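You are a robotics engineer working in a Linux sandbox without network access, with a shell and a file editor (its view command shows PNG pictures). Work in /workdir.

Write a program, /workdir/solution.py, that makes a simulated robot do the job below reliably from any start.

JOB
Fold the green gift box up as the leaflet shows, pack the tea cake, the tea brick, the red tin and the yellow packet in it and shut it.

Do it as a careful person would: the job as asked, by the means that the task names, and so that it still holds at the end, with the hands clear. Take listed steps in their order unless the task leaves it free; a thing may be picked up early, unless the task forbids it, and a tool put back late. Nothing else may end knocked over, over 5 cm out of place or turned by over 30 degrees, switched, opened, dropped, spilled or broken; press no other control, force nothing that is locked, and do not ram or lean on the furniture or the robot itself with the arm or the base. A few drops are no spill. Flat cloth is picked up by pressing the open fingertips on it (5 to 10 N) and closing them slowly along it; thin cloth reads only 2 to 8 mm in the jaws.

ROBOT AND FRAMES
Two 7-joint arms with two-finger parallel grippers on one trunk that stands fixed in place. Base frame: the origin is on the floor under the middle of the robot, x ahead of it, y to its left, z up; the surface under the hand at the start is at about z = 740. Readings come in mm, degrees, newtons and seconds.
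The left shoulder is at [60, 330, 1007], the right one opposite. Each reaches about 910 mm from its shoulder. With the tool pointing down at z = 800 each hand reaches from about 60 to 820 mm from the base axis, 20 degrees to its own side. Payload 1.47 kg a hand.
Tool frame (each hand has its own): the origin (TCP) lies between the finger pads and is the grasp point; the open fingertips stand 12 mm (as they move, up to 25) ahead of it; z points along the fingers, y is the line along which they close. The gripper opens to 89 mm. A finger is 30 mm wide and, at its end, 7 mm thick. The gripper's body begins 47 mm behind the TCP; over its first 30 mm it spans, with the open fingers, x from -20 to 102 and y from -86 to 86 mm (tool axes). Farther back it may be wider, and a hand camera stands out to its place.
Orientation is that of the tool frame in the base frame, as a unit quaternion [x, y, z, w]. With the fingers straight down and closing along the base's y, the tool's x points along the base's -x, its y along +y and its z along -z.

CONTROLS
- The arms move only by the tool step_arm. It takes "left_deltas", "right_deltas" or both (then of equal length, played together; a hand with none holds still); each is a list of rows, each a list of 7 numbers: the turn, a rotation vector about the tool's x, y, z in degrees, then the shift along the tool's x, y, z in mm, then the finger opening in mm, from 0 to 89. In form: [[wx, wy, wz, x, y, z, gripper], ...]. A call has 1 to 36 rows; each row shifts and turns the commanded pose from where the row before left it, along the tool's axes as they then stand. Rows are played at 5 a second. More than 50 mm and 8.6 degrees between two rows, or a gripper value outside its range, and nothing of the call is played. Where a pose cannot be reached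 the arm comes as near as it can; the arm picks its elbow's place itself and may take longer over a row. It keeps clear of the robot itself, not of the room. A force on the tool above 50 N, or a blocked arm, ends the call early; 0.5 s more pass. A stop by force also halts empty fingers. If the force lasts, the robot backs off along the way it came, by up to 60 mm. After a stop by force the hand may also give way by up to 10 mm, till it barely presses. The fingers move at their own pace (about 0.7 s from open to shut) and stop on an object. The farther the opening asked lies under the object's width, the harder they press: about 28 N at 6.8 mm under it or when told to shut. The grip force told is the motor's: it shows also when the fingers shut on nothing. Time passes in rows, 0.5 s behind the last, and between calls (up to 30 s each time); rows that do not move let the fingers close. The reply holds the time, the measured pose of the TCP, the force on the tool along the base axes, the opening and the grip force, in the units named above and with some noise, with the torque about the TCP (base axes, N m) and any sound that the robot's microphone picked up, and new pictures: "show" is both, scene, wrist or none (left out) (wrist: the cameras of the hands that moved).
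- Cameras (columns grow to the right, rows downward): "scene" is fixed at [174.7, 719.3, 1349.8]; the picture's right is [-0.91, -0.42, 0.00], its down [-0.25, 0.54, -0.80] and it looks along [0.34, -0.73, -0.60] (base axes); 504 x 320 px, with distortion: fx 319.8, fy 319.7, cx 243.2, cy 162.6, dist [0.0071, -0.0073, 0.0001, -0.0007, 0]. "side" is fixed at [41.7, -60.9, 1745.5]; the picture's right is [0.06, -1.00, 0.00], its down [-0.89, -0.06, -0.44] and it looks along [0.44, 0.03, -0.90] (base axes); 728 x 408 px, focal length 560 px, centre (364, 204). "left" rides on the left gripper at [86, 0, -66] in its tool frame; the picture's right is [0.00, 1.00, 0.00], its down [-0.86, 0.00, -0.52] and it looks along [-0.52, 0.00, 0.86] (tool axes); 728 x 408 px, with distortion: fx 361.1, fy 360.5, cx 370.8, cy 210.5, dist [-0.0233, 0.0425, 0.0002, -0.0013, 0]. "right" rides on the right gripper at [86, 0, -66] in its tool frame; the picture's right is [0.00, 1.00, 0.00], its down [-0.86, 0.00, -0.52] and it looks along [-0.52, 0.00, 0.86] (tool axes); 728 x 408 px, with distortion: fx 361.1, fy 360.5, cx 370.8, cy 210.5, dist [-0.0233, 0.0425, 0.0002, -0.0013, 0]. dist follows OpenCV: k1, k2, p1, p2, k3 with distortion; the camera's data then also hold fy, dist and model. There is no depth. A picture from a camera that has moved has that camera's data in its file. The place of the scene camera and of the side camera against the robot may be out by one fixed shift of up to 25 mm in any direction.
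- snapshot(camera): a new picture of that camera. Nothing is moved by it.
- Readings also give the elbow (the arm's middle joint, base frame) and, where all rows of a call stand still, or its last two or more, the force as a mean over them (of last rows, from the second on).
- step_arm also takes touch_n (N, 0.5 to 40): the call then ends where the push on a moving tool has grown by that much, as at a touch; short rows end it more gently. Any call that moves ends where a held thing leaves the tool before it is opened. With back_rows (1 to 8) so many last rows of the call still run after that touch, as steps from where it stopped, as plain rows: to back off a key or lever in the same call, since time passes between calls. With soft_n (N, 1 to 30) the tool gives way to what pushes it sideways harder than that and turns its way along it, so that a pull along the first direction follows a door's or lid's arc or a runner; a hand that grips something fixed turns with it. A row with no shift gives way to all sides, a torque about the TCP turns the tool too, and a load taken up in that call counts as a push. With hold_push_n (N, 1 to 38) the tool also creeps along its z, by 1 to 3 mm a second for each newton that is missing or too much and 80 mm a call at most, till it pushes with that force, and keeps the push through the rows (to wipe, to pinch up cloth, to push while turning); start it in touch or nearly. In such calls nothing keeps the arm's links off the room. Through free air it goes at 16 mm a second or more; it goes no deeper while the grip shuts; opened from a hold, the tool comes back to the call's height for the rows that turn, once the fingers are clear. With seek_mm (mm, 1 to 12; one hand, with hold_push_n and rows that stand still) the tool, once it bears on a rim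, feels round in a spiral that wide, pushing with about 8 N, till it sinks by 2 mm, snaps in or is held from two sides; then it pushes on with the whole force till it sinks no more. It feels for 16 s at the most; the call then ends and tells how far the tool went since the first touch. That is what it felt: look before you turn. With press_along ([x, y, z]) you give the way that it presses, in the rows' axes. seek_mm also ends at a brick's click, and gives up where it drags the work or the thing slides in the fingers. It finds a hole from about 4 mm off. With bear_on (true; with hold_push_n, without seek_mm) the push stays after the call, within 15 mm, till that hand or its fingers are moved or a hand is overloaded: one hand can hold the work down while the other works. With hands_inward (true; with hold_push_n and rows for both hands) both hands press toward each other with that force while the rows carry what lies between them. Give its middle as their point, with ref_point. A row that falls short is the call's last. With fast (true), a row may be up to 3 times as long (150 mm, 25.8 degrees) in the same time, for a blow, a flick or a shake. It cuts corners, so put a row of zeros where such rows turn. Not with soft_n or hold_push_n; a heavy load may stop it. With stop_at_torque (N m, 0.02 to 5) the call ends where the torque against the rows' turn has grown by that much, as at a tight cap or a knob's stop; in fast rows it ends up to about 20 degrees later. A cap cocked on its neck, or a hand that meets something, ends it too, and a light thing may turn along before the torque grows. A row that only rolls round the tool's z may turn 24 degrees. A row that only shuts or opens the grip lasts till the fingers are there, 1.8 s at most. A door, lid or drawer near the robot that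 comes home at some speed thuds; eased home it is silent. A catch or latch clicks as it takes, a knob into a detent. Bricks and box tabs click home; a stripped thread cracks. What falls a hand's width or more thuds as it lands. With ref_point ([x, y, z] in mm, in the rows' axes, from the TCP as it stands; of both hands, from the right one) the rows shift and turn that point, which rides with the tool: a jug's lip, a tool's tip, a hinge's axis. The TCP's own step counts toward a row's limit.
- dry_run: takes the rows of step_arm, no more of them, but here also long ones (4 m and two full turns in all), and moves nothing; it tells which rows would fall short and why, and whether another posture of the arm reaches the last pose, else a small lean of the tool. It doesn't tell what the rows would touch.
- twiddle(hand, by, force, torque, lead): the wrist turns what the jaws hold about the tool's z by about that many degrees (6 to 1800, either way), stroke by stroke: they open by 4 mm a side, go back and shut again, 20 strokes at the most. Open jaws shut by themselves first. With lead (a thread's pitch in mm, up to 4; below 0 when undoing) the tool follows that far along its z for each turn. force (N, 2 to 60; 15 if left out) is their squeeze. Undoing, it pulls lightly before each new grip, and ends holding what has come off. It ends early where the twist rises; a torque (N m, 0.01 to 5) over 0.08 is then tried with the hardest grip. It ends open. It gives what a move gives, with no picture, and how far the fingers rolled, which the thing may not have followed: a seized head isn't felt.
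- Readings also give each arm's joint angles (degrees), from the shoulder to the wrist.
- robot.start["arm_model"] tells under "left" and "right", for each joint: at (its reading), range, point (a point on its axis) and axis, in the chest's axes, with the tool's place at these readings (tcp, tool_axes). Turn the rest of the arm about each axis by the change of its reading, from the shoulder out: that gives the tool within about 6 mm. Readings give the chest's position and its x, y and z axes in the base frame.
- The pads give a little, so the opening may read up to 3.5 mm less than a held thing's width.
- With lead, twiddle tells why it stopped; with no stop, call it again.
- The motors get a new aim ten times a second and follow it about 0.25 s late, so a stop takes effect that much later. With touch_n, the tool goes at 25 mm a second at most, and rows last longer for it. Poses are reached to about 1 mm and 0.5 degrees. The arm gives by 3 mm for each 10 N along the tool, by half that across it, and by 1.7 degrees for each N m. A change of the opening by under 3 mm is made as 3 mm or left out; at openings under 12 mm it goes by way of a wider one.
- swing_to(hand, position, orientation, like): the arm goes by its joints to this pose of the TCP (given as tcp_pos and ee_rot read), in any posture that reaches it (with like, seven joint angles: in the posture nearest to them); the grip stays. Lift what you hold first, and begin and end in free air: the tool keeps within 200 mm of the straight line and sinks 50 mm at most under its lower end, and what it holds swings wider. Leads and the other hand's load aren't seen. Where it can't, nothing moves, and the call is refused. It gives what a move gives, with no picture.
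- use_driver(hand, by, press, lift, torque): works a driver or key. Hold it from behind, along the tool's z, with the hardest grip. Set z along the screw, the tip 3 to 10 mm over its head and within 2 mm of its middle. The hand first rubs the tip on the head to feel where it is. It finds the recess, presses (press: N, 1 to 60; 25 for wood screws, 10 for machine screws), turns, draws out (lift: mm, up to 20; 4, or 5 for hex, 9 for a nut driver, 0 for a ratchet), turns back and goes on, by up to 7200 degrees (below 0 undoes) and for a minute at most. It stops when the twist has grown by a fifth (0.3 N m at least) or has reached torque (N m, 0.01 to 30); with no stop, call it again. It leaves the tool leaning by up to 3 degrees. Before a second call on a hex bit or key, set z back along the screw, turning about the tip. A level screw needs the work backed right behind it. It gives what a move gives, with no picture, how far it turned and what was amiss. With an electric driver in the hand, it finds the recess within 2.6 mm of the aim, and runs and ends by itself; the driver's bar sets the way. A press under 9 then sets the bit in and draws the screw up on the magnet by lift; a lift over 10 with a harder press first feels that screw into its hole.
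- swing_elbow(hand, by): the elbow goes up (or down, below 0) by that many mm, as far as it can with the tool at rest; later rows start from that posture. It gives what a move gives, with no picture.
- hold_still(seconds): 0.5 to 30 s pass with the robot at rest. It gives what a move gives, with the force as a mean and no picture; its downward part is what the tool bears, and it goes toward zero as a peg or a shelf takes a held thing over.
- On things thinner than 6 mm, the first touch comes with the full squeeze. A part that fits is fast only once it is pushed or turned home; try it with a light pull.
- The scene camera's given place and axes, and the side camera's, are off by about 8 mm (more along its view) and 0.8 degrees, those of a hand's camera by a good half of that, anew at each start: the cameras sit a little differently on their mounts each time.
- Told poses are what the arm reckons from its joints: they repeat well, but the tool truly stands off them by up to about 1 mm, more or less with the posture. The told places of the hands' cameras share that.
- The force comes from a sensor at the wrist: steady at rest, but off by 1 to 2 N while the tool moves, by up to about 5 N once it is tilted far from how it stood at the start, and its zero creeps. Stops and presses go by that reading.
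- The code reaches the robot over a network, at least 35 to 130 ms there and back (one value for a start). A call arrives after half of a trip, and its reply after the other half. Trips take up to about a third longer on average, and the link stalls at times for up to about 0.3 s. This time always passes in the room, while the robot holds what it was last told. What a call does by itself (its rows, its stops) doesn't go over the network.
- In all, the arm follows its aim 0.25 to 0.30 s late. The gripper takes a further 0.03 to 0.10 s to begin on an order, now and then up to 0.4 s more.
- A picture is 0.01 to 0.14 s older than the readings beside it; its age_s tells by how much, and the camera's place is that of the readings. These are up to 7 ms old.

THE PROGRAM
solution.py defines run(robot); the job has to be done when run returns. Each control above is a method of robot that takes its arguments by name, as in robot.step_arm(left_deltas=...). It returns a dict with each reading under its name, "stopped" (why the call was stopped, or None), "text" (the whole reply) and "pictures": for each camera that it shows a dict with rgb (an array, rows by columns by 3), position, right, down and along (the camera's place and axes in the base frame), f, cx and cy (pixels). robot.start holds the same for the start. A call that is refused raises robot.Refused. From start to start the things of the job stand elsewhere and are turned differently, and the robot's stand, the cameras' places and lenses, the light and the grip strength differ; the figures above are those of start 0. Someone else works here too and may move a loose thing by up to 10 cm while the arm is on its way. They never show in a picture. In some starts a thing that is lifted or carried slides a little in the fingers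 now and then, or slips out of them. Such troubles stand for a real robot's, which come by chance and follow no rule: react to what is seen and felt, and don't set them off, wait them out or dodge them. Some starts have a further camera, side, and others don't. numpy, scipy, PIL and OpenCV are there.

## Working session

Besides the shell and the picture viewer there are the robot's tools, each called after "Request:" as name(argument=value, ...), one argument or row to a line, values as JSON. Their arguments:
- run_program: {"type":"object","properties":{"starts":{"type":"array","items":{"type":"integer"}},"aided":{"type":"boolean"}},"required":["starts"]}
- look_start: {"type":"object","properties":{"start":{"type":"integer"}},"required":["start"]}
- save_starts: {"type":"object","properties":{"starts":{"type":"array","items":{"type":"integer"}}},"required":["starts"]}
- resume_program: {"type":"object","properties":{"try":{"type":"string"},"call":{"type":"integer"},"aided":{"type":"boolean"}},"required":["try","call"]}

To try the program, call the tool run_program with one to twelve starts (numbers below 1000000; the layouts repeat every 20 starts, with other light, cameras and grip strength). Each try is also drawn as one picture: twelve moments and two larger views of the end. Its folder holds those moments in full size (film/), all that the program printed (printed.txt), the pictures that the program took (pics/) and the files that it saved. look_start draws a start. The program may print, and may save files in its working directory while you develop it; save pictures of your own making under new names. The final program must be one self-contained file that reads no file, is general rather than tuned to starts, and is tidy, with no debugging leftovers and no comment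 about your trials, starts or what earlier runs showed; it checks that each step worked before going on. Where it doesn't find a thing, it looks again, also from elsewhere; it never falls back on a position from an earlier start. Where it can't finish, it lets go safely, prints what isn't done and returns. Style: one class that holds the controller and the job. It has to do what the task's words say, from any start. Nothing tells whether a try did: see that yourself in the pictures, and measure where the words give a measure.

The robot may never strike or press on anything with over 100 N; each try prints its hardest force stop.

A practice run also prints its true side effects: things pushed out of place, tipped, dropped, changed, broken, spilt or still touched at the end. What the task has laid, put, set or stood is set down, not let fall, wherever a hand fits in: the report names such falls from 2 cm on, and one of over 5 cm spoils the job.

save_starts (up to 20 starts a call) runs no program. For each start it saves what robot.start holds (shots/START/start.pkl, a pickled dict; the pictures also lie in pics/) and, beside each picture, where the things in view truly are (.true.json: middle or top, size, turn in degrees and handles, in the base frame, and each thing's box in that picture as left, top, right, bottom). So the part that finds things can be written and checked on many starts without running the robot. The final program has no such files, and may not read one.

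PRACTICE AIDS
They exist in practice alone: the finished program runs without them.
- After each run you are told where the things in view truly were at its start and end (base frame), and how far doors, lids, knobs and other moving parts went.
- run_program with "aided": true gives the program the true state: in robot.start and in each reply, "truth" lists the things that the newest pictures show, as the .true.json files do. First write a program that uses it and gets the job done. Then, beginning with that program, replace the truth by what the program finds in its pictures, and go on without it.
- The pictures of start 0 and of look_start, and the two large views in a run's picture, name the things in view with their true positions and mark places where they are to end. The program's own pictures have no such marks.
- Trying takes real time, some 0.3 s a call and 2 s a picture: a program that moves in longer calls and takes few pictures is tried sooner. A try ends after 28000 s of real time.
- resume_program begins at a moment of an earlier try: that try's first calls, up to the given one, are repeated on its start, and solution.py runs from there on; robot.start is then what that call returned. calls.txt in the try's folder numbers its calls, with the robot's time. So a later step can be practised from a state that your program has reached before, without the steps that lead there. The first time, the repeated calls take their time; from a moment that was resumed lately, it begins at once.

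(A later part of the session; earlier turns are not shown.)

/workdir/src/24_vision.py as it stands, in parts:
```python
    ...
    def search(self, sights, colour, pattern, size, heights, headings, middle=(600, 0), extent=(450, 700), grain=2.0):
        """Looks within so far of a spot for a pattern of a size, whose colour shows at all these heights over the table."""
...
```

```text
  look mis 0.006 vs truth 1.1 0.9 0.0 vs last -0.2 -1.7 -0.4 front=90/89 top=87/89 inner=93/90 back=91/91 lid=92/92 tuck=88/89 rs=90/89 ls=90/90 rfe=90/90 lfe=90/90 rbe=96/98 lbe=102/102 rw=89/88 lw=88/88
The box is folded, packed and shut.
end t=1306 cpu=208 16:04:28

start 110: the program ran to its end; ended at 1162 s after 505 calls; force stops 0; side effects: none; picture: runs/076_start110/film.png
truly, at the start (base frame, mm): green gift box middle [506.0, 77.0, 741.0], turned 174.0 degrees; tea cake middle [635.0, 419.0, 750.0], turned -40.0 degrees; green gift box inside top [506.0, 75.0, 743.0], turned 174.0 degrees; tea brick middle [616.0, -298.0, 749.0], turned -143.0 degrees; red tin middle [544.0, 364.0, 750.0], turned 26.0 degrees; yellow packet middle [414.0, -298.0, 750.0], turned 106.0 degrees; green gift box lid middle [484.0, -127.0, 741.0], turned to 0.0 degrees (shut 90.0, open 0.0); green gift box back wall middle [495.0, -28.0, 741.0], turned to -0.0 degrees (shut 90.0, open 0.0); green gift box right lid wing middle [384.0, -120.0, 741.0], turned to 0.0 degrees (shut 90.0, open 0.0); green gift box left lid wing middle [583.0, -141.0, 741.0], turned to 0.0 degrees (shut 90.0, open 0.0); green gift box lid flap middle [474.0, -222.0, 741.0], turned to 0.0 degrees (shut 90.0, open 0.0); green gift box right back ear middle [385.0, -16.0, 741.0], turned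 to 0.0 degrees (shut 90.0, open 0.0); green gift box left back ear middle [604.0, -39.0, 741.0], turned to 0.0 degrees (shut 90.0, open 0.0); green gift box right front ear middle [408.0, 195.0, 741.0], turned to -0.0 degrees (shut 90.0, open 0.0); green gift box wall top middle [520.0, 208.0, 741.0], turned to -0.0 degrees (shut 90.0, open 0.0); green gift box inner wall middle [523.0, 234.0, 741.0], turned to 0.0 degrees (shut 90.0, open 0.0)
truly, at the end (base frame, mm): green gift box inside top [512.0, 74.0, 743.0], turned 174.0 degrees; green gift box wall top middle [521.0, 154.0, 789.0], turned to 85.3 degrees (shut 90.0, open 0.0); green gift box front wall middle [522.0, 157.0, 765.0], turned to 89.4 degrees (shut 90.0, open 0.0); green gift box inner wall middle [521.0, 150.0, 766.0], turned to 93.8 degrees (shut 90.0, open 0.0); green gift box lid flap middle [520.0, 147.0, 763.0], turned to 88.3 degrees (shut 90.0, open 0.0); green gift box right side middle [426.0, 86.0, 765.0], turned to 89.4 degrees (shut 90.0, open 0.0); green gift box right lid wing middle [430.0, 83.0, 767.0], turned to 87.7 degrees (shut 90.0, open 0.0); green gift box lid middle [512.0, 71.0, 785.0], turned to 92.0 degrees (shut 90.0, open 0.0); green gift box left lid wing middle [594.0, 64.0, 767.0], turned to 87.7 degrees (shut 90.0, open 0.0); green gift box left side middle [599.0, 66.0, 765.0], turned to 89.4 degrees (shut 90.0, open 0.0)
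truly, parts that move: green gift box lid turns from 90 (shut) to 0 (open) degrees: 0 at the start, -0.7 to 92 on the way, 92 at the end; green gift box back wall turns from 90 (shut) to 0 (open) degrees: -0 at the start, -0.7 to 90.5 on the way, 90.5 at the end; green gift box right lid wing turns from 90 (shut) to 0 (open) degrees: 0 at the start, 0 to 140.7 on the way, 87.7 at the end; green gift box left lid wing turns from 90 (shut) to 0 (open) degrees: 0 at the start, 0 to 144.9 on the way, 87.7 at the end; green gift box lid flap turns from 90 (shut) to 0 (open) degrees: 0 at the start, 0 to 139.5 on the way, 88.3 at the end; green gift box right back ear turns from 90 (shut) to 0 (open) degrees: 0 at the start, -49.5 to 156.8 on the way, 90 at the end; green gift box left back ear turns from 90 (shut) to 0 (open) degrees: 0 at the start, -34 to 153.8 on the way, 90 at the end; green gift box right front ear turns from 90 (shut) to 0 (open) degrees: -0 at the start, -49.5 to 153.3 on the way, 89.6 at the end
0.1 -0.2 -0.1] g49.7 box 511 78 741 173 0
  down r [36.3 38.4  4.1] F[0.5 0.9 3.1] g49.7 box 511 78 741 173 0
  look mis 0.003 vs truth 1.0 0.6 0.5 vs last 0.6 0.0 -0.1 front=90/89 top=87/82 inner=93/97 tuck=81/82 rs=90/89 ls=90/89 rfe=90/90 lfe=90/90 rbe=86/87 lbe=89/90 rw=84/83 lw=86/86
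== lift the lid t=982 cpu=162
pair 28 ('left', 24, 24, 38, 0, 0, 0)
  hover mis 0.009 vs truth 0.4 0.1 0.1 vs last -0.6 -0.5 -0.4
  press l [  2.3 -82.3  46.9] F[ 1.2 -2.9 16.8] g37.3 box 511 78 741 173 0
  hover mis 0.001 vs truth 0.8 -1.4 0.3 vs last -0.2 -2.0 -0.2
  pinch r [ 83.5 213.8  19.1] F[2.1 1.9 0.1] g2.9 l [  2.3 -82.2  46.7] F[ 1.2 -2.9 16.5] g37.3 lid=0 tuck=82 box 511 78 741 173 0
  lift r [ 83.1 133.7 124.3] F[ 1.3  2.6 -0.7] g2.9 l [  2.  -81.6  46.7] F[ 0.5 -1.4 15.4] g37.3 lid=2 tuck=82 box 511 77 742 173 0
  look mis 0.003 vs truth 0.3 0.6 0.5 vs last 0.3 -1.1 0.1 front=90/89 top=87/82 inner=93/97 back=22/0 tuck=80/82 rs=90/89 ls=90/89 rfe=90/90 lfe=90/90 rbe=86/87 lbe=89/90 rw=83/83 lw=86/86
== shut the lid t=1023 cpu=172
pair 28 ('left', 22, 24, 62, 0, 0, 0)
  hover mis 0.004 vs truth 0.0 -0.7 0.1 vs last -0.3 -1.3 -0.4
  press l [  0.9 -82.8  47.9] F[-0.5 -2.2 19.1] g38.0 box 512 77 741 173 0
  hover mis 0.011 vs truth 1.9 0.2 -0.1 vs last 1.6 -0.4 -0.6
  spread r [-58.4  35.   36. ] F[-0.2 -0.   0. ] g0.0 rs=89 ls=89 box 512 77 741 173 0
  look mis 0.003 vs truth 0.5 0.9 -0.3 vs last 0.2 -0.7 0.2 front=90/89 top=87/82 inner=93/97 back=20/22 lid=2/-1 tuck=80/82 rs=90/89 ls=90/89 rfe=90/90 lfe=90/90 rbe=86/87 lbe=88/90 rw=84/83 lw=86/86
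pair 28 ('left', 22, 22, 67, 0, 0, 0)
  hover mis 0.004 vs truth 0.0 -0.3 -0.5 vs last -0.5 -1.2 -0.2
  press l [  1.4 -82.3  48.1] F[ 1.1 -3.2 19.7] g37.3 box 512 76 741 174 0
  hover mis 0.010 vs truth 1.1 4.0 -0.6 vs last 0.6 3.1 -0.3
  push r [ -2.4 -10.1  96.5] F[0.6 0.6 1.3] g35.6 back=90 lid=63 tuck=82 box 512 76 741 173 0
  tuck r [ -3.4 -19.8  73.9] F[-0.3  2.7  2.5] g35.6 l [  0.9 -82.3  48.9] F[ 2.9 -4.7 20.2] g37.3 lid=79 tuck=106 box 512 76 741 173 0
  press r [ -3.6 -22.4  53.6] F[0.9 1.  3.1] g35.6 lid=92 tuck=88 box 512 76 741 174 0
  free r [ -1.7 -23.2  91.7] F[ 0.1  0.4 -0.2] g35.6 lid=92 tuck=88 rw=88 lw=88 ls=89 box 512 76 741 174 0
  look mis 0.006 vs truth 0.4 -0.2 -0.6 vs last -0.1 -1.1 -0.3 front=90/89 top=87/85 inner=93/94 back=90/90 lid=98/92 tuck=88/88 rs=90/89 ls=90/89 rfe=90/90 lfe=90/90 rbe=87/90 lbe=90/90 rw=88/88 lw=88/88
The box is folded, packed and shut.
end t=1162 cpu=188 16:01:18

start 111: the program ran to its end; ended at 1281 s after 557 calls; force stops 0; side effects: none; picture: runs/076_start111/film.png
truly, at the start (base frame, mm): green gift box middle [640.0, 15.0, 741.0], turned -173.0 degrees; tea cake middle [526.0, 300.0, 750.0], turned 72.0 degrees; green gift box inside top [640.0, 13.0, 743.0], turned -173.0 degrees; tea brick middle [518.0, -480.0, 749.0], turned 9.0 degrees; red tin middle [731.0, 247.0, 750.0], turned 117.0 degrees; yellow packet middle [468.0, -387.0, 750.0], turned 143.0 degrees; green gift box right front ear middle [518.0, 108.0, 741.0], turned to -0.0 degrees (shut 90.0, open 0.0); green gift box right side middle [531.0, 2.0, 741.0], turned to 0.0 degrees (shut 90.0, open 0.0); green gift box wall top middle [624.0, 146.0, 741.0], turned to -0.0 degrees (shut 90.0, open 0.0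); green gift box inner wall middle [621.0, 173.0, 741.0], turned to 0.0 degrees (shut 90.0, open 0.0); green gift box front wall middle [627.0, 120.0, 741.0], turned to -0.0 degrees (shut 90.0, open 0.0); green gift box right back ear middle [544.0, -102.0, 741.0], turned to 0.0 degrees (shut 90.0, open 0.0); green gift box left front ear middle [736.0, 135.0, 741.0], turned to -0.0 degrees (shut 90.0, open 0.0); green gift box back wall middle [653.0, -89.0, 741.0], turned to -0.0 degrees (shut 90.0, open 0.0); green gift box left side middle [749.0, 28.0, 741.0], turned to 0.0 degrees (shut 90.0, open 0.0); green gift box right lid wing middle [566.0, -204.0, 741.0], turned to 0.0 degrees (shut 90.0, open 0.0)
truly, at the end (base frame, mm): green gift box inside top [541.0, 9.0, 743.0], turned -168.0 degrees; green gift box wall top middle [525.0, 88.0, 789.0], turned to 84.7 degrees (shut 90.0, open 0.0); green gift box front wall middle [524.0, 91.0, 765.0], turned to 89.4 degrees (shut 90.0, open 0.0); green gift box right back ear middle [498.0, -77.0, 765.0], turned to 91.7 degrees (shut 90.0, open 0.0); green gift box inner wall middle [526.0, 84.0, 766.0], turned to 94.4 degrees (shut 90.0, open 0.0); green gift box back wall middle [558.0, -69.0, 765.0], turned to 90.5 degrees (shut 90.0, open 0.0)
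truly, parts that move: green gift box right front ear turns from 90 (shut) to 0 (open) degrees: -0 at the start, -48.9 to 153.8 on the way, 89.6 at the end; green gift box right side turns from 90 (shut) to 0 (open) degrees: 0 at the start, 0 to 151.8 on the way, 89.5 at the end; green gift box wall top turns from 90 (shut) to 0 (open) degrees: -0 at the start, -0.3 to 84.7 on the way, 84.7 at the end; green gift box inner wall turns from 90 (shut) to 0 (open) degrees: 0 at the start, 0 to 109.3 on the way, 94.4 at the end; green gift box front wall turns from 90 (shut) to 0 (open) degrees: -0 at the start, -0.2 to 90.6 on the way, 89.4 at the end; green gift box right back ear turns from 90 (shut) to 0 (open) degrees: 0 at the start, -48.9 to 157.4 on the way, 91.7 at the end; green gift box left front ear turns from 90 (shut) to 0 (open) degrees: -0 at the start, -49.8 to 148.8 on the way, 89.6 at the end; green gift box back wall turns from 90 (shut) to 0 (open) degrees: -0 at the start, -0.6 to 90.6 on the way, 90.5 at the end
x 537 16 741 -168 0
  down r [35.4 38.3  5.2] F[-0.1 -0.2  0.3] g49.7 box 537 16 741 -168 0
  look mis 0.005 vs truth -0.9 -0.1 0.5 vs last 0.0 0.2 -0.0 front=90/90 top=87/81 inner=93/98 tuck=83/85 rs=90/89 ls=90/89 rfe=90/90 lfe=90/90 rbe=93/92 lbe=91/90 rw=82/84 lw=89/87
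== lift the lid t=1091 cpu=174
pair 28 ('left', 22, 22, 92, 0, 0, 0)
  hover mis 0.004 vs truth -1.2 0.7 0.2 vs last -0.3 0.8 -0.3
  press l [  2.7 -84.   47.5] F[ 1.8 -4.7 20.4] g35.3 box 537 16 741 -168 0
  hover mis 0.004 vs truth -0.7 -2.1 0.2 vs last 0.2 -2.0 -0.2
  pinch r [ 82.6 213.1  19.7] F[-0.1 -1.4  0.1] g2.9 l [  2.8 -83.6  47.4] F[ 1.6 -4.  19.6] g34.9 lid=-0 tuck=85 box 537 15 741 -168 0
  lift r [ 82.9 134.4 125.3] F[ 0.4  3.4 -0.4] g2.9 l [  2.5 -82.4  47.3] F[ 0.7 -1.5 18.6] g35.3 lid=4 tuck=85 box 538 13 742 -168 1
  look mis 0.005 vs truth -0.9 -0.1 0.2 vs last 1.0 -3.1 -0.2 front=90/90 top=87/81 inner=93/98 back=20/0 tuck=83/85 rs=90/89 ls=90/89 rfe=90/90 lfe=90/90 rbe=93/92 lbe=91/90 rw=83/84 lw=87/87
== shut the lid t=1144 cpu=182
pair 27 ('left', 22, 23, 62, 0, 0, 0)
  hover mis 0.003 vs truth -1.3 1.0 0.1 vs last -0.3 1.1 -0.1
  press l [  2.5 -82.6  48.1] F[ 0.4 -2.8 19.6] g37.1 box 538 13 741 -168 0
  hover mis 0.007 vs truth -1.6 0.1 0.8 vs last -0.7 0.3 0.6
  spread r [-58.7  34.7  36.4] F[-0.2 -0.1  0.1] g0.0 rs=89 ls=89 box 539 13 741 -168 0
  look mis 0.004 vs truth -0.6 0.0 -0.2 vs last 2.3 -1.8 -0.4 front=90/90 top=87/81 inner=93/98 back=18/21 lid=3/-1 tuck=83/85 rs=90/89 ls=90/89 rfe=90/90 lfe=90/90 rbe=93/92 lbe=91/90 rw=83/84 lw=86/86
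pair 28 ('left', 22, 22, 67, 0, 0, 0)
  hover mis 0.004 vs truth -0.9 0.9 -0.3 vs last -0.3 0.9 -0.0
  press l [  2.6 -83.   48. ] F[ 1.6 -3.8 20.5] g36.7 box 540 11 741 -168 0
  hover mis 0.013 vs truth -3.7 -0.9 0.2 vs last -2.1 -0.9 0.4
  push r [-0.6 -9.7 95.8] F[-0.   1.2  1.4] g35.6 back=91 lid=64 tuck=85 box 541 11 741 -168 0
  tuck r [ -1.1 -18.5  72.2] F[1.5 2.4 3.3] g35.6 l [  2.6 -82.7  48.7] F[ 1.  -5.1 21.1] g37.1 lid=80 tuck=106 box 541 11 741 -168 0
  press r [ -1.5 -21.   53. ] F[1.4 0.9 5.1] g35.6 lid=92 tuck=88 box 541 11 741 -168 0
  free r [ -1.3 -21.6  89.8] F[ 0.1  0.1 -0.1] g35.6 lid=92 tuck=88 rw=88 lw=88 rs=90 box 541 11 741 -168 0
  look mis 0.007 vs truth -1.5 -1.1 -0.5 vs last 0.2 -1.2 -0.3 front=90/89 top=87/85 inner=93/94 back=90/90 lid=94/92 tuck=88/88 rs=90/90 ls=90/89 rfe=90/90 lfe=90/90 rbe=93/92 lbe=94/90 rw=88/88 lw=88/88
The box is folded, packed and shut.
end t=1281 cpu=195 16:04:27

start 112: the program ran to its end; ended at 1490 s after 651 calls; force stops 0; side effects: none; picture: runs/076_start112/film.png
truly, at the start (base frame, mm): green gift box middle [528.0, -16.0, 741.0], turned -163.0 degrees; tea cake middle [430.0, 251.0, 750.0], turned 19.0 degrees; green gift box inside top [528.0, -17.0, 743.0], turned -163.0 degrees; tea brick middle [418.0, -522.0, 749.0], turned -88.0 degrees; red tin middle [541.0, 360.0, 750.0], turned -34.0 degrees; yellow packet middle [409.0, -325.0, 750.0], turned -169.0 degrees; green gift box left front ear middle [602.0, 119.0, 741.0], turned to -0.0 degrees (shut 90.0, open 0.0); green gift box inner wall middle [482.0, 136.0, 741.0], turned to 0.0 degrees (shut 90.0, open 0.0); green gift box wall top middle [490.0, 111.0, 741.0], turned to -0.0 degrees (shut 90.0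, open 0.0); green gift box front wall middle [497.0, 85.0, 741.0], turned to -0.0 degrees (shut 90.0, open 0.0); green gift box left side middle [633.0, 16.0, 741.0], turned to 0.0 degrees (shut 90.0, open 0.0); green gift box right lid wing middle [492.0, -244.0, 741.0], turned to 0.0 degrees (shut 90.0, open 0.0); green gift box lid flap middle [615.0, -304.0, 741.0], turned to 0.0 degrees (shut 90.0, open 0.0); gift box leaflet middle [796.0, -2.0, 873.0], turned -82.0 degrees; green gift box lid middle [587.0, -212.0, 741.0], turned to 0.0 degrees (shut 90.0, open 0.0); green gift box right front ear middle [391.0, 55.0, 741.0], turned to -0.0 degrees (shut 90.0, open 0.0)
truly, at the end (base frame, mm): green gift box middle [493.0, -18.0, 741.0], turned -161.0 degrees; green gift box back wall middle [520.0, -96.0, 765.0], turned to 87.1 degrees (shut 90.0, open 0.0); green gift box wall top middle [467.0, 56.0, 789.0], turned to 88.7 degrees (shut 90.0, open 0.0); green gift box front wall middle [466.0, 59.0, 765.0], turned to 89.4 degrees (shut 90.0, open 0.0); green gift box right lid wing middle [416.0, -48.0, 773.0], turned to 88.6 degrees (shut 90.0, open 0.0); green gift box lid flap middle [470.0, 48.0, 775.0], turned to 88.5 degrees (shut 90.0, open 0.0); green gift box right side middle [411.0, -46.0, 765.0], turned to 89.4 degrees (shut 90.0, open 0.0); green gift box lid middle [495.0, -25.0, 791.0], turned to 90.7 degrees (shut 90.0, open 0.0)
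truly, parts that move: green gift box left front ear turns from 90 (shut) to 0 (open) degrees: -0 at the start, -45.9 to 151.5 on the way, 89.6 at the end; green gift box inner wall turns from 90 (shut) to 0 (open) degrees: 0 at the start, 0 to 108.5 on the way, 90.4 at the end; green gift box wall top turns from 90 (shut) to 0 (open) degrees: -0 at the start, -0.1 to 97.2 on the way, 88.7 at the end; green gift box front wall turns from 90 (shut) to 0 (open) degrees: -0 at the start, -0.1 to 90.5 on the way, 89.4 at the end; green gift box left side turns from 90 (shut) to 0 (open) degrees: 0 at the start, 0 to 151.2 on the way, 89.5 at the end; green gift box right lid wing turns from 90 (shut) to 0 (open) degrees: 0 at the start, 0 to 148.5 on the way, 88.6 at the end; green gift box lid flap turns from 90 (shut) to 0 (open) degrees: 0 at the start, 0 to 144.2 on the way, 88.5 at the end; green gift box lid turns from 90 (shut) to 0 (open) degrees: 0 at the start, -0.8 to 92 on the way, 90.7 at the end
[38.2 37.3  4.8] F[-0.2 -0.2  0.4] g49.6 box 490 -15 741 -162 0
  look mis 0.003 vs truth 0.1 -0.3 0.6 vs last 0.2 0.0 0.0 front=90/89 top=87/89 inner=93/90 tuck=84/85 rs=90/90 ls=90/89 rfe=90/90 lfe=90/90 rbe=90/88 lbe=93/92 rw=88/88 lw=84/84
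== lift the lid t=1305 cpu=210
pair 28 ('left', 22, 23, 104, 0, 0, 0)
  hover mis 0.002 vs truth 0.7 -0.5 0.6 vs last 0.7 -0.2 -0.0
  press l [  1.3 -83.2  48.9] F[ 0.7 -3.5 19.3] g37.7 box 490 -15 741 -162 0
  hover mis 0.009 vs truth -2.9 1.1 0.9 vs last -2.9 1.4 0.3
  pinch r [ 83.5 213.6  19.8] F[ 0.2 -0.2 -0.1] g2.7 l [  1.3 -83.   48.8] F[ 0.4 -3.  19. ] g37.1 lid=-0 tuck=85 box 490 -15 741 -162 0
  lift r [ 83.7 134.1 124.7] F[ 0.6  3.1 -0.4] g2.7 l [  1.3 -82.   48.8] F[-0.1 -0.8 18.2] g37.7 lid=4 tuck=85 box 490 -17 742 -162 0
  look mis 0.002 vs truth 1.0 -0.8 0.6 vs last 0.9 -1.5 0.0 front=90/89 top=87/89 inner=93/90 back=19/0 lid=2/-1 tuck=84/85 rs=90/90 ls=90/89 rfe=90/90 lfe=90/90 rbe=90/88 lbe=93/92 rw=88/89 lw=83/84
== shut the lid t=1359 cpu=215
pair 27 ('left', 22, 23, 62, 0, 0, 0)
  hover mis 0.002 vs truth 1.8 -1.1 0.5 vs last 0.8 -0.3 -0.1
  press l [  1.3 -83.7  48.8] F[ 0.4 -3.5 19.6] g37.7 box 490 -16 741 -162 0
  hover mis 0.006 vs truth -2.7 1.0 1.2 vs last -2.7 0.8 0.6
  spread r [-57.4  34.4  36.1] F[-0.  -0.3  0.1] g0.0 rs=89 ls=89 box 493 -17 741 -161 0
  look mis 0.002 vs truth -0.1 -0.2 0.5 vs last 2.0 -1.4 0.8 front=90/89 top=87/89 inner=93/90 back=19/22 lid=2/-1 tuck=83/85 rs=90/89 ls=90/89 rfe=90/90 lfe=90/90 rbe=90/88 lbe=93/92 rw=88/89 lw=83/84
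pair 27 ('left', 22, 22, 67, 0, 0, 0)
  hover mis 0.003 vs truth 0.8 -0.2 0.4 vs last 0.9 -0.0 -0.1
  press l [  0.7 -83.7  48.9] F[ 1.5 -2.3 17.4] g36.4 box 493 -18 741 -161 0
  hover mis 0.010 vs truth -2.8 1.7 0.0 vs last -2.8 1.9 -0.4
  shift 5.1
  push r [ 0.1 -9.1 96.1] F[-0.7  1.4  1.2] g35.7 back=91 lid=63 tuck=85 box 493 -18 741 -161 0
  tuck r [  0.1 -19.1  73.3] F[-0.2  1.3  3.1] g35.7 l [  0.5 -83.7  49.6] F[ 1.2 -3.8 18.8] g36.7 lid=79 tuck=106 box 493 -18 741 -161 0
  press r [ -0.3 -21.8  53. ] F[0.2 0.7 3.5] g35.7 lid=92 tuck=88 box 493 -18 741 -161 0
  free r [  0.1 -21.8  91.4] F[0.  0.1 0.1] g35.7 lid=91 tuck=88 rw=89 lw=88 rs=89 ls=90 box 493 -18 741 -161 0
  look mis 0.005 vs truth 0.8 -0.5 0.2 vs last 0.9 -0.4 -0.3 front=90/89 top=87/89 inner=93/90 back=88/87 lid=107/91 tuck=88/88 rs=90/89 ls=90/90 rfe=90/90 lfe=90/90 rbe=90/89 lbe=93/92 rw=90/89 lw=88/88
The box is folded, packed and shut.
end t=1490 cpu=229 16:07:42

start 115: the program ran to its end; ended at 1607 s after 708 calls; force stops 0; side effects: none; picture: runs/076_start115/film.png
truly, at the start (base frame, mm): green gift box middle [567.0, 26.0, 741.0], turned -174.0 degrees; tea cake middle [688.0, 367.0, 750.0], turned -108.0 degrees; green gift box inside top [568.0, 24.0, 743.0], turned -174.0 degrees; tea brick middle [621.0, -398.0, 749.0], turned -105.0 degrees; red tin middle [474.0, 346.0, 750.0], turned 81.0 degrees; yellow packet middle [835.0, -308.0, 750.0], turned -82.0 degrees; green gift box right front ear middle [446.0, 121.0, 741.0], turned to -0.0 degrees (shut 90.0, open 0.0); green gift box right lid wing middle [491.0, -192.0, 741.0], turned to 0.0 degrees (shut 90.0, open 0.0); green gift box wall top middle [553.0, 157.0, 741.0], turned to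 -0.0 degrees (shut 90.0, open 0.0); green gift box inner wall middle [550.0, 184.0, 741.0], turned to 0.0 degrees (shut 90.0, open 0.0); green gift box front wall middle [556.0, 131.0, 741.0], turned to -0.0 degrees (shut 90.0, open 0.0); green gift box right back ear middle [470.0, -90.0, 741.0], turned to 0.0 degrees (shut 90.0, open 0.0); green gift box right side middle [458.0, 14.0, 741.0], turned to 0.0 degrees (shut 90.0, open 0.0); green gift box lid middle [590.0, -178.0, 741.0], turned to 0.0 degrees (shut 90.0, open 0.0); green gift box lid flap middle [600.0, -273.0, 741.0], turned to 0.0 degrees (shut 90.0, open 0.0); green gift box back wall middle [579.0, -79.0, 741.0], turned to -0.0 degrees (shut 90.0, open 0.0)
truly, at the end (base frame, mm): green gift box inside top [530.0, 5.0, 743.0], turned -164.0 degrees; green gift box wall top middle [508.0, 82.0, 789.0], turned to 89.1 degrees (shut 90.0, open 0.0); green gift box front wall middle [507.0, 86.0, 765.0], turned to 89.4 degrees (shut 90.0, open 0.0); green gift box back wall middle [551.0, -72.0, 765.0], turned to 90.5 degrees (shut 90.0, open 0.0); green gift box right lid wing middle [450.0, -18.0, 767.0], turned to 87.7 degrees (shut 90.0, open 0.0)
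truly, parts that move: green gift box right front ear turns from 90 (shut) to 0 (open) degrees: -0 at the start, -53.5 to 154.1 on the way, 89.6 at the end; green gift box right lid wing turns from 90 (shut) to 0 (open) degrees: 0 at the start, 0 to 147.2 on the way, 87.7 at the end; green gift box wall top turns from 90 (shut) to 0 (open) degrees: -0 at the start, -0.1 to 97.6 on the way, 89.1 at the end; green gift box inner wall turns from 90 (shut) to 0 (open) degrees: 0 at the start, 0 to 108.8 on the way, 90 at the end; green gift box front wall turns from 90 (shut) to 0 (open) degrees: -0 at the start, -0.1 to 90.6 on the way, 89.4 at the end; green gift box right back ear turns from 90 (shut) to 0 (open) degrees: 0 at the start, -53.5 to 156.9 on the way, 91.1 at the end; green gift box right side turns from 90 (shut) to 0 (open) degrees: 0 at the start, 0 to 153.1 on the way, 89.5 at the end; green gift box lid turns from 90 (shut) to 0 (open) degrees: 0 at the start, -0.8 to 91.9 on the way, 91.9 at the end
49.7 box 526 10 741 -165 0
  down r [36.  38.1 10.5] F[-0.3 -0.2  0.6] g49.7 box 526 10 741 -165 0
  look mis 0.003 vs truth -0.6 1.1 0.0 vs last -0.1 0.2 -0.0 front=90/89 top=87/87 inner=93/92 tuck=83/85 rs=90/90 ls=90/91 rfe=90/90 lfe=90/90 rbe=92/91 lbe=93/92 rw=86/87 lw=85/86
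== lift the lid t=1416 cpu=211
pair 28 ('left', 22, 22, 95, 0, 0, 0)
  hover mis 0.001 vs truth 0.1 0.3 -0.1 vs last 0.7 -0.8 -0.1
  press l [  1.9 -83.7  48.4] F[ 1.3 -4.1 20.3] g37.7 box 526 10 741 -165 0
  hover mis 0.005 vs truth -2.2 0.4 0.1 vs last -1.6 -0.7 0.1
  pinch r [ 83.  213.6  20.2] F[ 0.2 -1.2  0.1] g2.9 l [  1.9 -83.4  48.4] F[ 0.9 -3.5 19.9] g37.7 lid=-0 tuck=85 box 526 10 741 -165 0
  lift r [ 83.4 135.3 125.5] F[ 1.1  2.8 -0.3] g2.9 l [  1.7 -82.3  48.3] F[ 0.3 -1.2 18.5] g37.7 lid=5 tuck=85 box 526 8 742 -166 1
  look mis 0.003 vs truth -1.0 -0.3 -0.0 vs last 0.7 -2.4 -0.0 front=90/89 top=87/87 inner=93/92 back=21/0 lid=-1/-1 tuck=83/85 rs=90/90 ls=90/91 rfe=90/90 lfe=90/90 rbe=93/91 lbe=93/92 rw=86/87 lw=85/86
== shut the lid t=1467 cpu=219
pair 27 ('left', 22, 23, 62, 0, 0, 0)
  hover mis 0.001 vs truth 0.1 -0.9 -0.2 vs last 1.0 -0.7 -0.1
  press l [  1.2 -83.1  49.1] F[ 0.7 -4.2 18.9] g37.7 box 527 9 741 -165 0
  hover mis 0.006 vs truth -1.3 0.8 0.6 vs last -0.3 0.1 0.6
  spread r [-58.5  34.9  36.2] F[-0.1 -0.2 -0.2] g0.0 rs=89 ls=89 box 529 8 741 -165 0
  look mis 0.003 vs truth -0.6 0.5 0.8 vs last 2.4 -1.2 0.8 front=90/89 top=87/87 inner=93/92 back=21/21 tuck=83/85 rs=90/89 ls=90/89 rfe=90/90 lfe=90/90 rbe=92/91 lbe=92/92 rw=86/87 lw=85/86
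pair 28 ('left', 22, 22, 67, 0, 0, 0)
  hover mis 0.003 vs truth -0.0 -0.4 0.6 vs last 0.6 -0.9 -0.1
  press l [  1.5 -84.1  48.4] F[ 1.5 -4.5 20.8] g37.9 box 529 7 741 -165 0
  hover mis 0.010 vs truth -8.4 1.0 2.0 vs last -7.8 0.5 1.2
  push r [ 1.1 -9.6 94.1] F[-0.3  0.8  1.2] g36.0 back=91 lid=64 tuck=85 box 529 7 741 -165 0
  tuck r [  1.  -19.   71.3] F[-0.3  0.8  2.8] g36.0 l [  1.6 -83.9  49.6] F[ 1.2 -6.  21.8] g37.2 lid=81 tuck=102 box 529 7 741 -165 0
  press r [  0.1 -21.5  53.5] F[2.2 1.5 7.4] g36.5 lid=92 tuck=88 box 529 6 741 -165 0
  free r [  0.9 -22.5  89.2] F[-0.1 -0.1  0. ] g36.0 lid=92 tuck=88 rw=88 lw=88 rs=90 box 529 7 741 -164 0
  look mis 0.005 vs truth -0.0 -0.1 -0.5 vs last 0.6 -0.6 -0.2 front=90/89 top=87/89 inner=93/90 back=89/90 lid=97/92 tuck=88/88 rs=90/90 ls=90/90 rfe=90/90 lfe=90/90 rbe=92/91 lbe=93/92 rw=88/88 lw=88/88
The box is folded, packed and shut.
end t=1607 cpu=236 16:09:51

start 116: the program ran to its end; ended at 1347 s after 576 calls; force stops 0; side effects: none; picture: runs/076_start116/film.png
truly, at the start (base frame, mm): green gift box middle [572.0, 29.0, 741.0], turned -159.0 degrees; tea cake middle [548.0, 357.0, 750.0], turned -162.0 degrees; green gift box inside top [573.0, 27.0, 743.0], turned -159.0 degrees; tea brick middle [498.0, -319.0, 749.0], turned 55.0 degrees; red tin middle [685.0, 464.0, 750.0], turned 6.0 degrees; yellow packet middle [401.0, -286.0, 750.0], turned -41.0 degrees; green gift box inner wall middle [515.0, 177.0, 741.0], turned to 0.0 degrees (shut 90.0, open 0.0); green gift box wall top middle [525.0, 152.0, 741.0], turned to -0.0 degrees (shut 90.0, open 0.0); green gift box front wall middle [534.0, 127.0, 741.0], turned to -0.0 degrees (shut 90.0, open 0.0);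 green gift box right back ear middle [507.0, -109.0, 741.0], turned to 0.0 degrees (shut 90.0, open 0.0); green gift box right front ear middle [431.0, 89.0, 741.0], turned to -0.0 degrees (shut 90.0, open 0.0); green gift box right lid wing middle [554.0, -202.0, 741.0], turned to 0.0 degrees (shut 90.0, open 0.0); green gift box right side middle [469.0, -11.0, 741.0], turned to 0.0 degrees (shut 90.0, open 0.0); green gift box left front ear middle [636.0, 168.0, 741.0], turned to -0.0 degrees (shut 90.0, open 0.0); green gift box back wall middle [610.0, -70.0, 741.0], turned to -0.0 degrees (shut 90.0, open 0.0); green gift box lid middle [646.0, -163.0, 741.0], turned to 0.0 degrees (shut 90.0, open 0.0)
truly, at the end (base frame, mm): green gift box inside top [513.0, 25.0, 743.0], turned -157.0 degrees; green gift box wall top middle [482.0, 99.0, 789.0], turned to 87.7 degrees (shut 90.0, open 0.0); green gift box front wall middle [480.0, 102.0, 765.0], turned to 89.4 degrees (shut 90.0, open 0.0); green gift box inner wall middle [483.0, 95.0, 766.0], turned to 91.4 degrees (shut 90.0, open 0.0); green gift box back wall middle [543.0, -49.0, 765.0], turned to 90.5 degrees (shut 90.0, open 0.0); green gift box lid middle [514.0, 22.0, 785.0], turned to 92.0 degrees (shut 90.0, open 0.0); green gift box left side middle [592.0, 60.0, 765.0], turned to 89.5 degrees (shut 90.0, open 0.0); green gift box left lid wing middle [589.0, 56.0, 767.0], turned to 87.7 degrees (shut 90.0, open 0.0)
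truly, parts that move: green gift box inner wall turns from 90 (shut) to 0 (open) degrees: 0 at the start, 0 to 109.3 on the way, 91.4 at the end; green gift box wall top turns from 90 (shut) to 0 (open) degrees: -0 at the start, -0.1 to 97.8 on the way, 87.7 at the end; green gift box front wall turns from 90 (shut) to 0 (open) degrees: -0 at the start, -0.1 to 90.6 on the way, 89.4 at the end; green gift box right back ear turns from 90 (shut) to 0 (open) degrees: 0 at the start, -48 to 157.5 on the way, 90.3 at the end; green gift box right front ear turns from 90 (shut) to 0 (open) degrees: -0 at the start, -48 to 153 on the way, 89.6 at the end; green gift box right lid wing turns from 90 (shut) to 0 (open) degrees: 0 at the start, 0 to 139.7 on the way, 87.7 at the end; green gift box right side turns from 90 (shut) to 0 (open) degrees: 0 at the start, 0 to 151.6 on the way, 89.5 at the end; green gift box left front ear turns from 90 (shut) to 0 (open) degrees: -0 at the start, -54.5 to 150.3 on the way, 89.6 at the end
x 509 29 741 -158 0
  down r [36.5 38.   4.5] F[0.2 0.2 0.3] g49.7 box 509 29 741 -158 0
  look mis 0.003 vs truth -0.6 1.0 0.2 vs last 0.2 0.2 -0.0 front=90/89 top=87/86 inner=93/93 tuck=85/87 rs=90/90 ls=90/91 rfe=90/90 lfe=90/90 rbe=92/90 lbe=91/91 rw=82/82 lw=85/85
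== lift the lid t=1148 cpu=184
pair 28 ('left', 22, 23, 100, 0, 0, 0)
  hover mis 0.001 vs truth -1.8 1.8 0.3 vs last -1.3 0.8 0.1
  press l [  2.5 -84.   46.7] F[ 1.5 -2.8 18.7] g37.2 box 509 29 741 -158 0
  hover mis 0.003 vs truth -0.0 -1.8 0.1 vs last 0.5 -2.9 -0.1
  pinch r [ 82.9 214.   19.3] F[ 0.9 -1.2 -0.1] g3.2 l [  2.6 -83.6  46.7] F[ 1.2 -2.1 18.1] g37.2 lid=-1 tuck=87 box 509 29 741 -158 0
  lift r [ 83.4 135.1 124.3] F[ 2.5  2.3 -0.4] g2.9 l [  2.5 -83.2  46.6] F[ 1.3 -0.8 17.3] g36.8 lid=3 tuck=87 box 509 27 742 -158 1
  look mis 0.002 vs truth -0.4 0.8 0.1 vs last 1.2 -2.2 -0.1 front=90/89 top=87/86 inner=93/93 back=21/0 lid=-2/-1 tuck=85/87 rs=90/90 ls=90/91 rfe=90/90 lfe=90/90 rbe=92/90 lbe=92/91 rw=81/83 lw=85/85
== shut the lid t=1203 cpu=191
pair 27 ('left', 22, 23, 62, 0, 0, 0)
  hover mis 0.001 vs truth -1.6 1.7 0.1 vs last -1.2 0.8 -0.0
  press l [  2.3 -84.5  46.8] F[ 0.1 -3.2 18.1] g37.2 box 510 27 741 -158 0
  hover mis 0.005 vs truth 1.2 -0.3 0.4 vs last 1.6 -1.1 0.3
  spread r [-58.8  34.3  35.8] F[0. 0. 0.] g0.0 rs=89 ls=89 box 512 27 741 -157 0
  look mis 0.002 vs truth -0.5 -0.2 -0.1 vs last 1.9 -1.0 0.8 front=90/89 top=87/86 inner=93/93 back=21/21 lid=-2/-1 tuck=85/87 rs=90/89 ls=90/89 rfe=90/90 lfe=90/90 rbe=92/90 lbe=92/91 rw=81/83 lw=85/85
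pair 27 ('left', 22, 22, 67, 0, 0, 0)
  hover mis 0.003 vs truth -1.8 1.1 -0.3 vs last -1.3 1.3 -0.2
  press l [  1.6 -84.1  46.8] F[ 0.6 -1.4 19. ] g36.8 box 512 27 741 -157 0
  hover mis 0.011 vs truth -2.4 0.6 -0.1 vs last -1.8 0.7 0.0
  push r [ 0.3 -9.5 94.8] F[-0.   1.7  1. ] g36.0 back=91 lid=64 tuck=87 box 512 27 741 -157 0
  tuck r [ -0.  -19.5  71.6] F[0.6 1.6 1.8] g35.6 l [  1.7 -84.3  47.9] F[ 0.5 -4.2 19.5] g37.2 lid=80 tuck=104 box 512 26 741 -157 0
  press r [ -0.  -21.6  53. ] F[0.4 1.1 5.8] g36.0 lid=92 tuck=88 box 512 26 741 -157 0
  free r [ -0.2 -22.2  89.9] F[ 0.1 -0.1  0. ] g35.6 lid=92 tuck=88 rw=88 lw=88 rs=90 box 512 27 741 -157 0
  look mis 0.005 vs truth -0.0 -0.3 -0.3 vs last 0.5 -0.2 -0.2 front=90/89 top=87/88 inner=93/91 back=90/90 lid=104/92 tuck=88/88 rs=90/90 ls=90/89 rfe=90/90 lfe=90/90 rbe=92/90 lbe=92/91 rw=91/88 lw=88/88
The box is folded, packed and shut.
end t=1347 cpu=207 16:04:59

start 119: the program ran to its end; ended at 1212 s after 546 calls; force stops 0; side effects: none; picture: runs/076_start119/film.png
truly, at the start (base frame, mm): green gift box middle [414.0, 21.0, 741.0], turned -21.0 degrees; tea cake middle [642.0, 427.0, 750.0], turned 126.0 degrees; green gift box inside top [414.0, 22.0, 743.0], turned -21.0 degrees; tea brick middle [333.0, -417.0, 749.0], turned -167.0 degrees; red tin middle [335.0, 464.0, 750.0], turned -125.0 degrees; yellow packet middle [366.0, -264.0, 750.0], turned 141.0 degrees; green gift box right front ear middle [477.0, -119.0, 741.0], turned to -0.0 degrees (shut 90.0, open 0.0); green gift box inner wall middle [356.0, -127.0, 741.0], turned to 0.0 degrees (shut 90.0, open 0.0); green gift box left lid wing middle [395.0, 251.0, 741.0], turned to 0.0 degrees (shut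 90.0, open 0.0); green gift box wall top middle [366.0, -102.0, 741.0], turned to -0.0 degrees (shut 90.0, open 0.0); green gift box lid middle [488.0, 212.0, 741.0], turned to 0.0 degrees (shut 90.0, open 0.0); green gift box lid flap middle [522.0, 301.0, 741.0], turned to 0.0 degrees (shut 90.0, open 0.0); green gift box front wall middle [376.0, -77.0, 741.0], turned to -0.0 degrees (shut 90.0, open 0.0); green gift box back wall middle [452.0, 119.0, 741.0], turned to -0.0 degrees (shut 90.0, open 0.0); green gift box left back ear middle [349.0, 158.0, 741.0], turned to 0.0 degrees (shut 90.0, open 0.0); green gift box right lid wing middle [582.0, 179.0, 741.0], turned to 0.0 degrees (shut 90.0, open 0.0)
truly, at the end (base frame, mm): green gift box inside top [423.0, 37.0, 743.0], turned -17.0 degrees; green gift box back wall middle [446.0, 113.0, 765.0], turned to 90.6 degrees (shut 90.0, open 0.0); green gift box wall top middle [399.0, -39.0, 789.0], turned to 87.8 degrees (shut 90.0, open 0.0); green gift box lid middle [424.0, 40.0, 785.0], turned to 91.9 degrees (shut 90.0, open 0.0); green gift box left lid wing middle [344.0, 62.0, 767.0], turned to 87.7 degrees (shut 90.0, open 0.0); green gift box left side middle [339.0, 62.0, 765.0], turned to 89.5 degrees (shut 90.0, open 0.0); green gift box front wall middle [398.0, -42.0, 765.0], turned to 89.4 degrees (shut 90.0, open 0.0); green gift box inner wall middle [400.0, -36.0, 766.0], turned to 91.3 degrees (shut 90.0, open 0.0); green gift box lid flap middle [401.0, -33.0, 763.0], turned to 88.4 degrees (shut 90.0, open 0.0)
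truly, parts that move: green gift box right front ear turns from 90 (shut) to 0 (open) degrees: -0 at the start, -28.1 to 152.4 on the way, 89.6 at the end; green gift box inner wall turns from 90 (shut) to 0 (open) degrees: 0 at the start, 0 to 108.1 on the way, 91.3 at the end; green gift box left lid wing turns from 90 (shut) to 0 (open) degrees: 0 at the start, 0 to 143.1 on the way, 87.7 at the end; green gift box wall top turns from 90 (shut) to 0 (open) degrees: -0 at the start, -0.1 to 98 on the way, 87.8 at the end; green gift box lid turns from 90 (shut) to 0 (open) degrees: 0 at the start, -1 to 91.9 on the way, 91.9 at the end; green gift box lid flap turns from 90 (shut) to 0 (open) degrees: 0 at the start, 0 to 142 on the way, 88.4 at the end; green gift box front wall turns from 90 (shut) to 0 (open) degrees: -0 at the start, -0.2 to 90.5 on the way, 89.4 at the end; green gift box back wall turns from 90 (shut) to 0 (open) degrees: -0 at the start, -0.8 to 90.6 on the way, 90.6 at the end
 -18 0
  down l [35.6 37.9  4.1] F[ 0.3 -0.1  0.5] g49.6 box 421 33 741 -18 0
  look mis 0.002 vs truth 0.3 -0.6 0.4 vs last 0.1 0.0 -0.0 front=90/89 top=87/88 inner=93/92 tuck=82/84 rs=90/89 ls=90/91 rfe=90/90 lfe=90/90 rbe=93/92 lbe=93/92 rw=85/84 lw=82/85
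== lift the lid t=1029 cpu=183
pair 28 ('right', 24, 24, 38, 0, 0, 0)
  hover mis 0.002 vs truth 1.7 -1.9 0.1 vs last 1.4 -1.4 -0.3
  press r [ -1.8 -84.   47.6] F[-0.7 -1.6 17.8] g37.2 box 421 33 741 -18 0
  hover mis 0.003 vs truth -1.8 0.2 0.1 vs last -2.2 0.8 -0.3
  pinch l [ 82.7 213.5  20. ] F[-0.6 -0.9  0. ] g2.8 r [ -1.7 -83.9  47.5] F[-0.4 -1.4 17.2] g37.2 lid=-0 tuck=84 box 421 33 741 -18 0
  lift l [ 83.4 134.6 125.6] F[ 0.2  2.5 -0.7] g2.8 r [ -1.5 -84.3  47.3] F[-0.5 -2.3 17.3] g37.2 lid=5 tuck=84 box 422 33 743 -18 1
  look mis 0.002 vs truth 1.0 -0.2 0.0 vs last 1.6 1.4 -0.3 front=90/89 top=87/87 inner=93/92 back=16/0 lid=3/-1 tuck=81/84 rs=90/89 ls=90/91 rfe=90/90 lfe=90/90 rbe=93/92 lbe=93/92 rw=83/84 lw=83/85
== shut the lid t=1072 cpu=193
pair 27 ('right', 22, 23, 62, 0, 0, 0)
  hover mis 0.002 vs truth 0.8 0.4 -0.2 vs last -0.1 0.6 -0.3
  press r [ -1.  -83.7  47.8] F[-0.2 -2.8 18.1] g36.8 box 422 34 741 -18 0
  hover mis 0.008 vs truth -0.8 -0.2 -0.0 vs last -1.8 -0.0 -0.1
  spread l [-58.3  35.   36.2] F[ 0.1 -0.3  0. ] g0.0 rs=89 ls=89 box 422 35 741 -17 0
  look mis 0.003 vs truth -0.5 0.2 -0.6 vs last -1.4 1.4 0.4 front=90/89 top=87/87 inner=93/92 back=17/20 lid=2/-1 tuck=81/84 rs=90/89 ls=90/89 rfe=90/90 lfe=90/90 rbe=93/92 lbe=93/92 rw=83/84 lw=83/85
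pair 28 ('right', 22, 23, 67, 0, 0, 0)
  hover mis 0.004 vs truth -0.2 0.7 -0.6 vs last 0.3 0.5 -0.0
  press r [ -1.5 -82.8  48.1] F[-0.8 -2.8 17.8] g37.2 box 422 35 741 -17 0
  hover mis 0.015 vs truth -5.8 -2.8 -1.7 vs last -5.4 -3.1 -1.1
  shift 5.0
  push l [ 1.9 -9.4 95.4] F[0.1 1.5 1. ] g35.6 back=91 lid=63 tuck=84 box 422 36 741 -17 0
  tuck l [  2.4 -19.6  72.8] F[0.6 2.2 2.9] g35.6 r [ -1.4 -82.9  48.5] F[-0.3 -4.4 18.7] g37.7 lid=79 tuck=106 box 422 36 741 -17 0
  press l [  2.5 -21.5  53. ] F[-1.2  0.9  4.6] g35.6 lid=92 tuck=88 box 422 36 741 -17 0
  free l [  2.6 -21.5  91. ] F[-0.2 -0.1 -0.1] g35.6 lid=92 tuck=88 rw=88 lw=88 rs=90 box 422 36 741 -17 0
  look mis 0.005 vs truth -0.5 -0.0 -0.2 vs last -0.1 0.8 0.4 front=90/89 top=87/88 inner=93/91 back=90/91 lid=108/92 tuck=88/88 rs=90/90 ls=90/90 rfe=90/90 lfe=90/90 rbe=93/92 lbe=92/92 rw=88/88 lw=91/88
The box is folded, packed and shut.
end t=1212 cpu=212 16:03:07
```

```bash
cd /workdir; cp -r src bak/src_1610; grep -H -E "Trouble|Giving|CUT|searches|swing" runs/076_*/printed.txt | sed 's/runs.076_start//; s/.printed.txt//' | cut -c1-170; python3 - <<'E'
import re,glob
for d in sorted(glob.glob('/workdir/runs/0[67]*')):
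    try: t=open(d+'/printed.txt').read()
    except: continue
    i=t.rfind('\n  free ')
    if i<0: continue
    pre=[l for l in t[:i].split('\n') if l.startswith('  look')]; post=[l for l in t[i:].split('\n') if l.startswith('  look')]
    if not pre or not post: continue
    g=lambda l,n:(re.search(r' '+n+r'=(\S+)',l) or [0,'-'])[1]
    if g(post[0],'lid').split('/')[-1]!='92' or max(int(g(pre[-1],n).split('/')[-1]) for n in('rw','lw'))>86:
        print(d[-12:],'pre',*[n+'='+g(pre[-1],n) for n in('rw','lw','tuck','rbe','lbe')],'post',*[n+'='+g(post[0],n) for n in('back','lid')])
E
```

```text
104:Trouble while trying to pack the tea cake: the fingers met something at the tea cake.
104:Trouble while trying to pack the tea brick: the tea brick slipped out.
106:Trouble while trying to pack the tea cake: the tea cake slipped out.
106:Trouble while trying to pack the tea brick: the tea brick slipped out.
106:Trouble while trying to pack the tea brick: the fingers met something at the tea brick.
109:Trouble while trying to raise the right side: the edge of the right side is not felt.
112:Trouble while trying to pack the tea cake: the tea cake is never where it was seen.
115:Trouble while trying to raise the right wing: the right wing slips off the finger.
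115:Trouble while trying to raise the right wing: the right wing slips off the finger.
115:Trouble while trying to raise the right wing: the right wing slips off the finger.
116:Trouble while trying to make room: the tea brick slipped out.
116:Trouble while trying to pack the red tin: the red tin slipped out.
119:swing refused right it found no way there; nothing moved [61.2 43.8  1.5 66.7 -9.6 68.6 -4.2] [-10.  -20.    0.  130.    0.   70.   -4.2]
119:swing refused left it found no way there; nothing moved [ -10.8  -20.     0.7  129.9    0.2   70.2 -149.8] [  63.4  -62.   -47.7  132.2  -19.6   84.5 -149.8]
119:swing refused left it found no way there; nothing moved [ -10.8  -20.     0.7  129.9    0.2   70.2 -149.8] [  63.4  -62.   -47.7  132.2  -19.6   84.5 -149.8]
119:swing refused left it found no way there; nothing moved [ -10.8  -20.     0.7  129.9    0.2   70.2 -149.8] [  63.4  -62.   -47.7  132.2  -19.6   84.5 -149.8]
119:swing refused left it found no way there; nothing moved [ -10.8  -20.     0.7  129.9    0.2   70.2 -149.8] [  63.4  -62.   -47.7  132.2  -19.6   84.5 -149.8]
119:Trouble while trying to pack the tea brick: the fingers met something at the tea brick.
/064_start43 pre rw=100/101 lw=88/90 tuck=84/85 rbe=94/93 lbe=93/92 post back=53/51 lid=53/55
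/065_start43 pre rw=86/86 lw=87/87 tuck=84/85 rbe=94/93 lbe=92/92 post back=91/90 lid=109/91
/066_start43 pre rw=83/86 lw=89/87 tuck=83/85 rbe=94/93 lbe=93/92 post back=91/90 lid=105/91
/067_start49 pre rw=80/82 lw=88/86 tuck=85/86 rbe=93/92 lbe=90/90 post back=91/90 lid=90/91
/067_start50 pre rw=83/83 lw=83/84 tuck=84/86 rbe=97/97 lbe=103/102 post back=91/91 lid=110/89
/071_start54 pre rw=83/85 lw=80/83 tuck=83/86 rbe=105/102 lbe=101/100 post back=91/91 lid=102/90
/071_start56 pre rw=84/85 lw=90/88 tuck=86/87 rbe=91/91 lbe=93/93 post back=84/87 lid=91/89
/071_start57 pre rw=83/84 lw=86/86 tuck=83/85 rbe=92/92 lbe=90/91 post back=89/90 lid=91/91
/071_start59 pre rw=81/82 lw=86/87 tuck=84/85 rbe=93/92 lbe=105/102 post back=91/91 lid=94/90
/071_start60 pre rw=83/83 lw=86/86 tuck=83/86 rbe=92/92 lbe=92/92 post back=90/90 lid=92/89
/071_start61 pre rw=90/87 lw=88/87 tuck=85/92 rbe=101/94 lbe=98/94 post back=89/89 lid=108/93
/071_start63 pre rw=85/85 lw=84/83 tuck=84/86 rbe=92/92 lbe=92/93 post back=90/90 lid=105/90
/072_start66 pre rw=86/87 lw=83/84 tuck=82/85 rbe=95/92 lbe=94/92 post back=90/91 lid=110/92
/072_start71 pre rw=86/89 lw=82/83 tuck=82/84 rbe=97/96 lbe=87/86 post back=87/88 lid=95/91
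/072_start75 pre rw=87/88 lw=83/82 tuck=83/84 rbe=95/94 lbe=88/88 post back=88/90 lid=95/92
/072_start76 pre rw=85/87 lw=82/83 tuck=83/86 rbe=94/92 lbe=92/91 post back=91/90 lid=94/92
/072_start78 pre rw=85/87 lw=82/82 tuck=85/87 rbe=92/91 lbe=90/90 post back=88/90 lid=97/92
/072_start79 pre rw=81/82 lw=87/88 tuck=82/84 rbe=94/92 lbe=94/93 post back=87/87 lid=111/91
/072_start84 pre rw=86/87 lw=83/82 tuck=85/87 rbe=91/91 lbe=91/92 post back=89/90 lid=105/92
076_start112 pre rw=88/89 lw=83/84 tuck=83/85 rbe=90/88 lbe=93/92 post back=88/87 lid=107/91
076_start115 pre rw=86/87 lw=85/86 tuck=83/85 rbe=92/91 lbe=92/92 post back=89/90 lid=97/92
```

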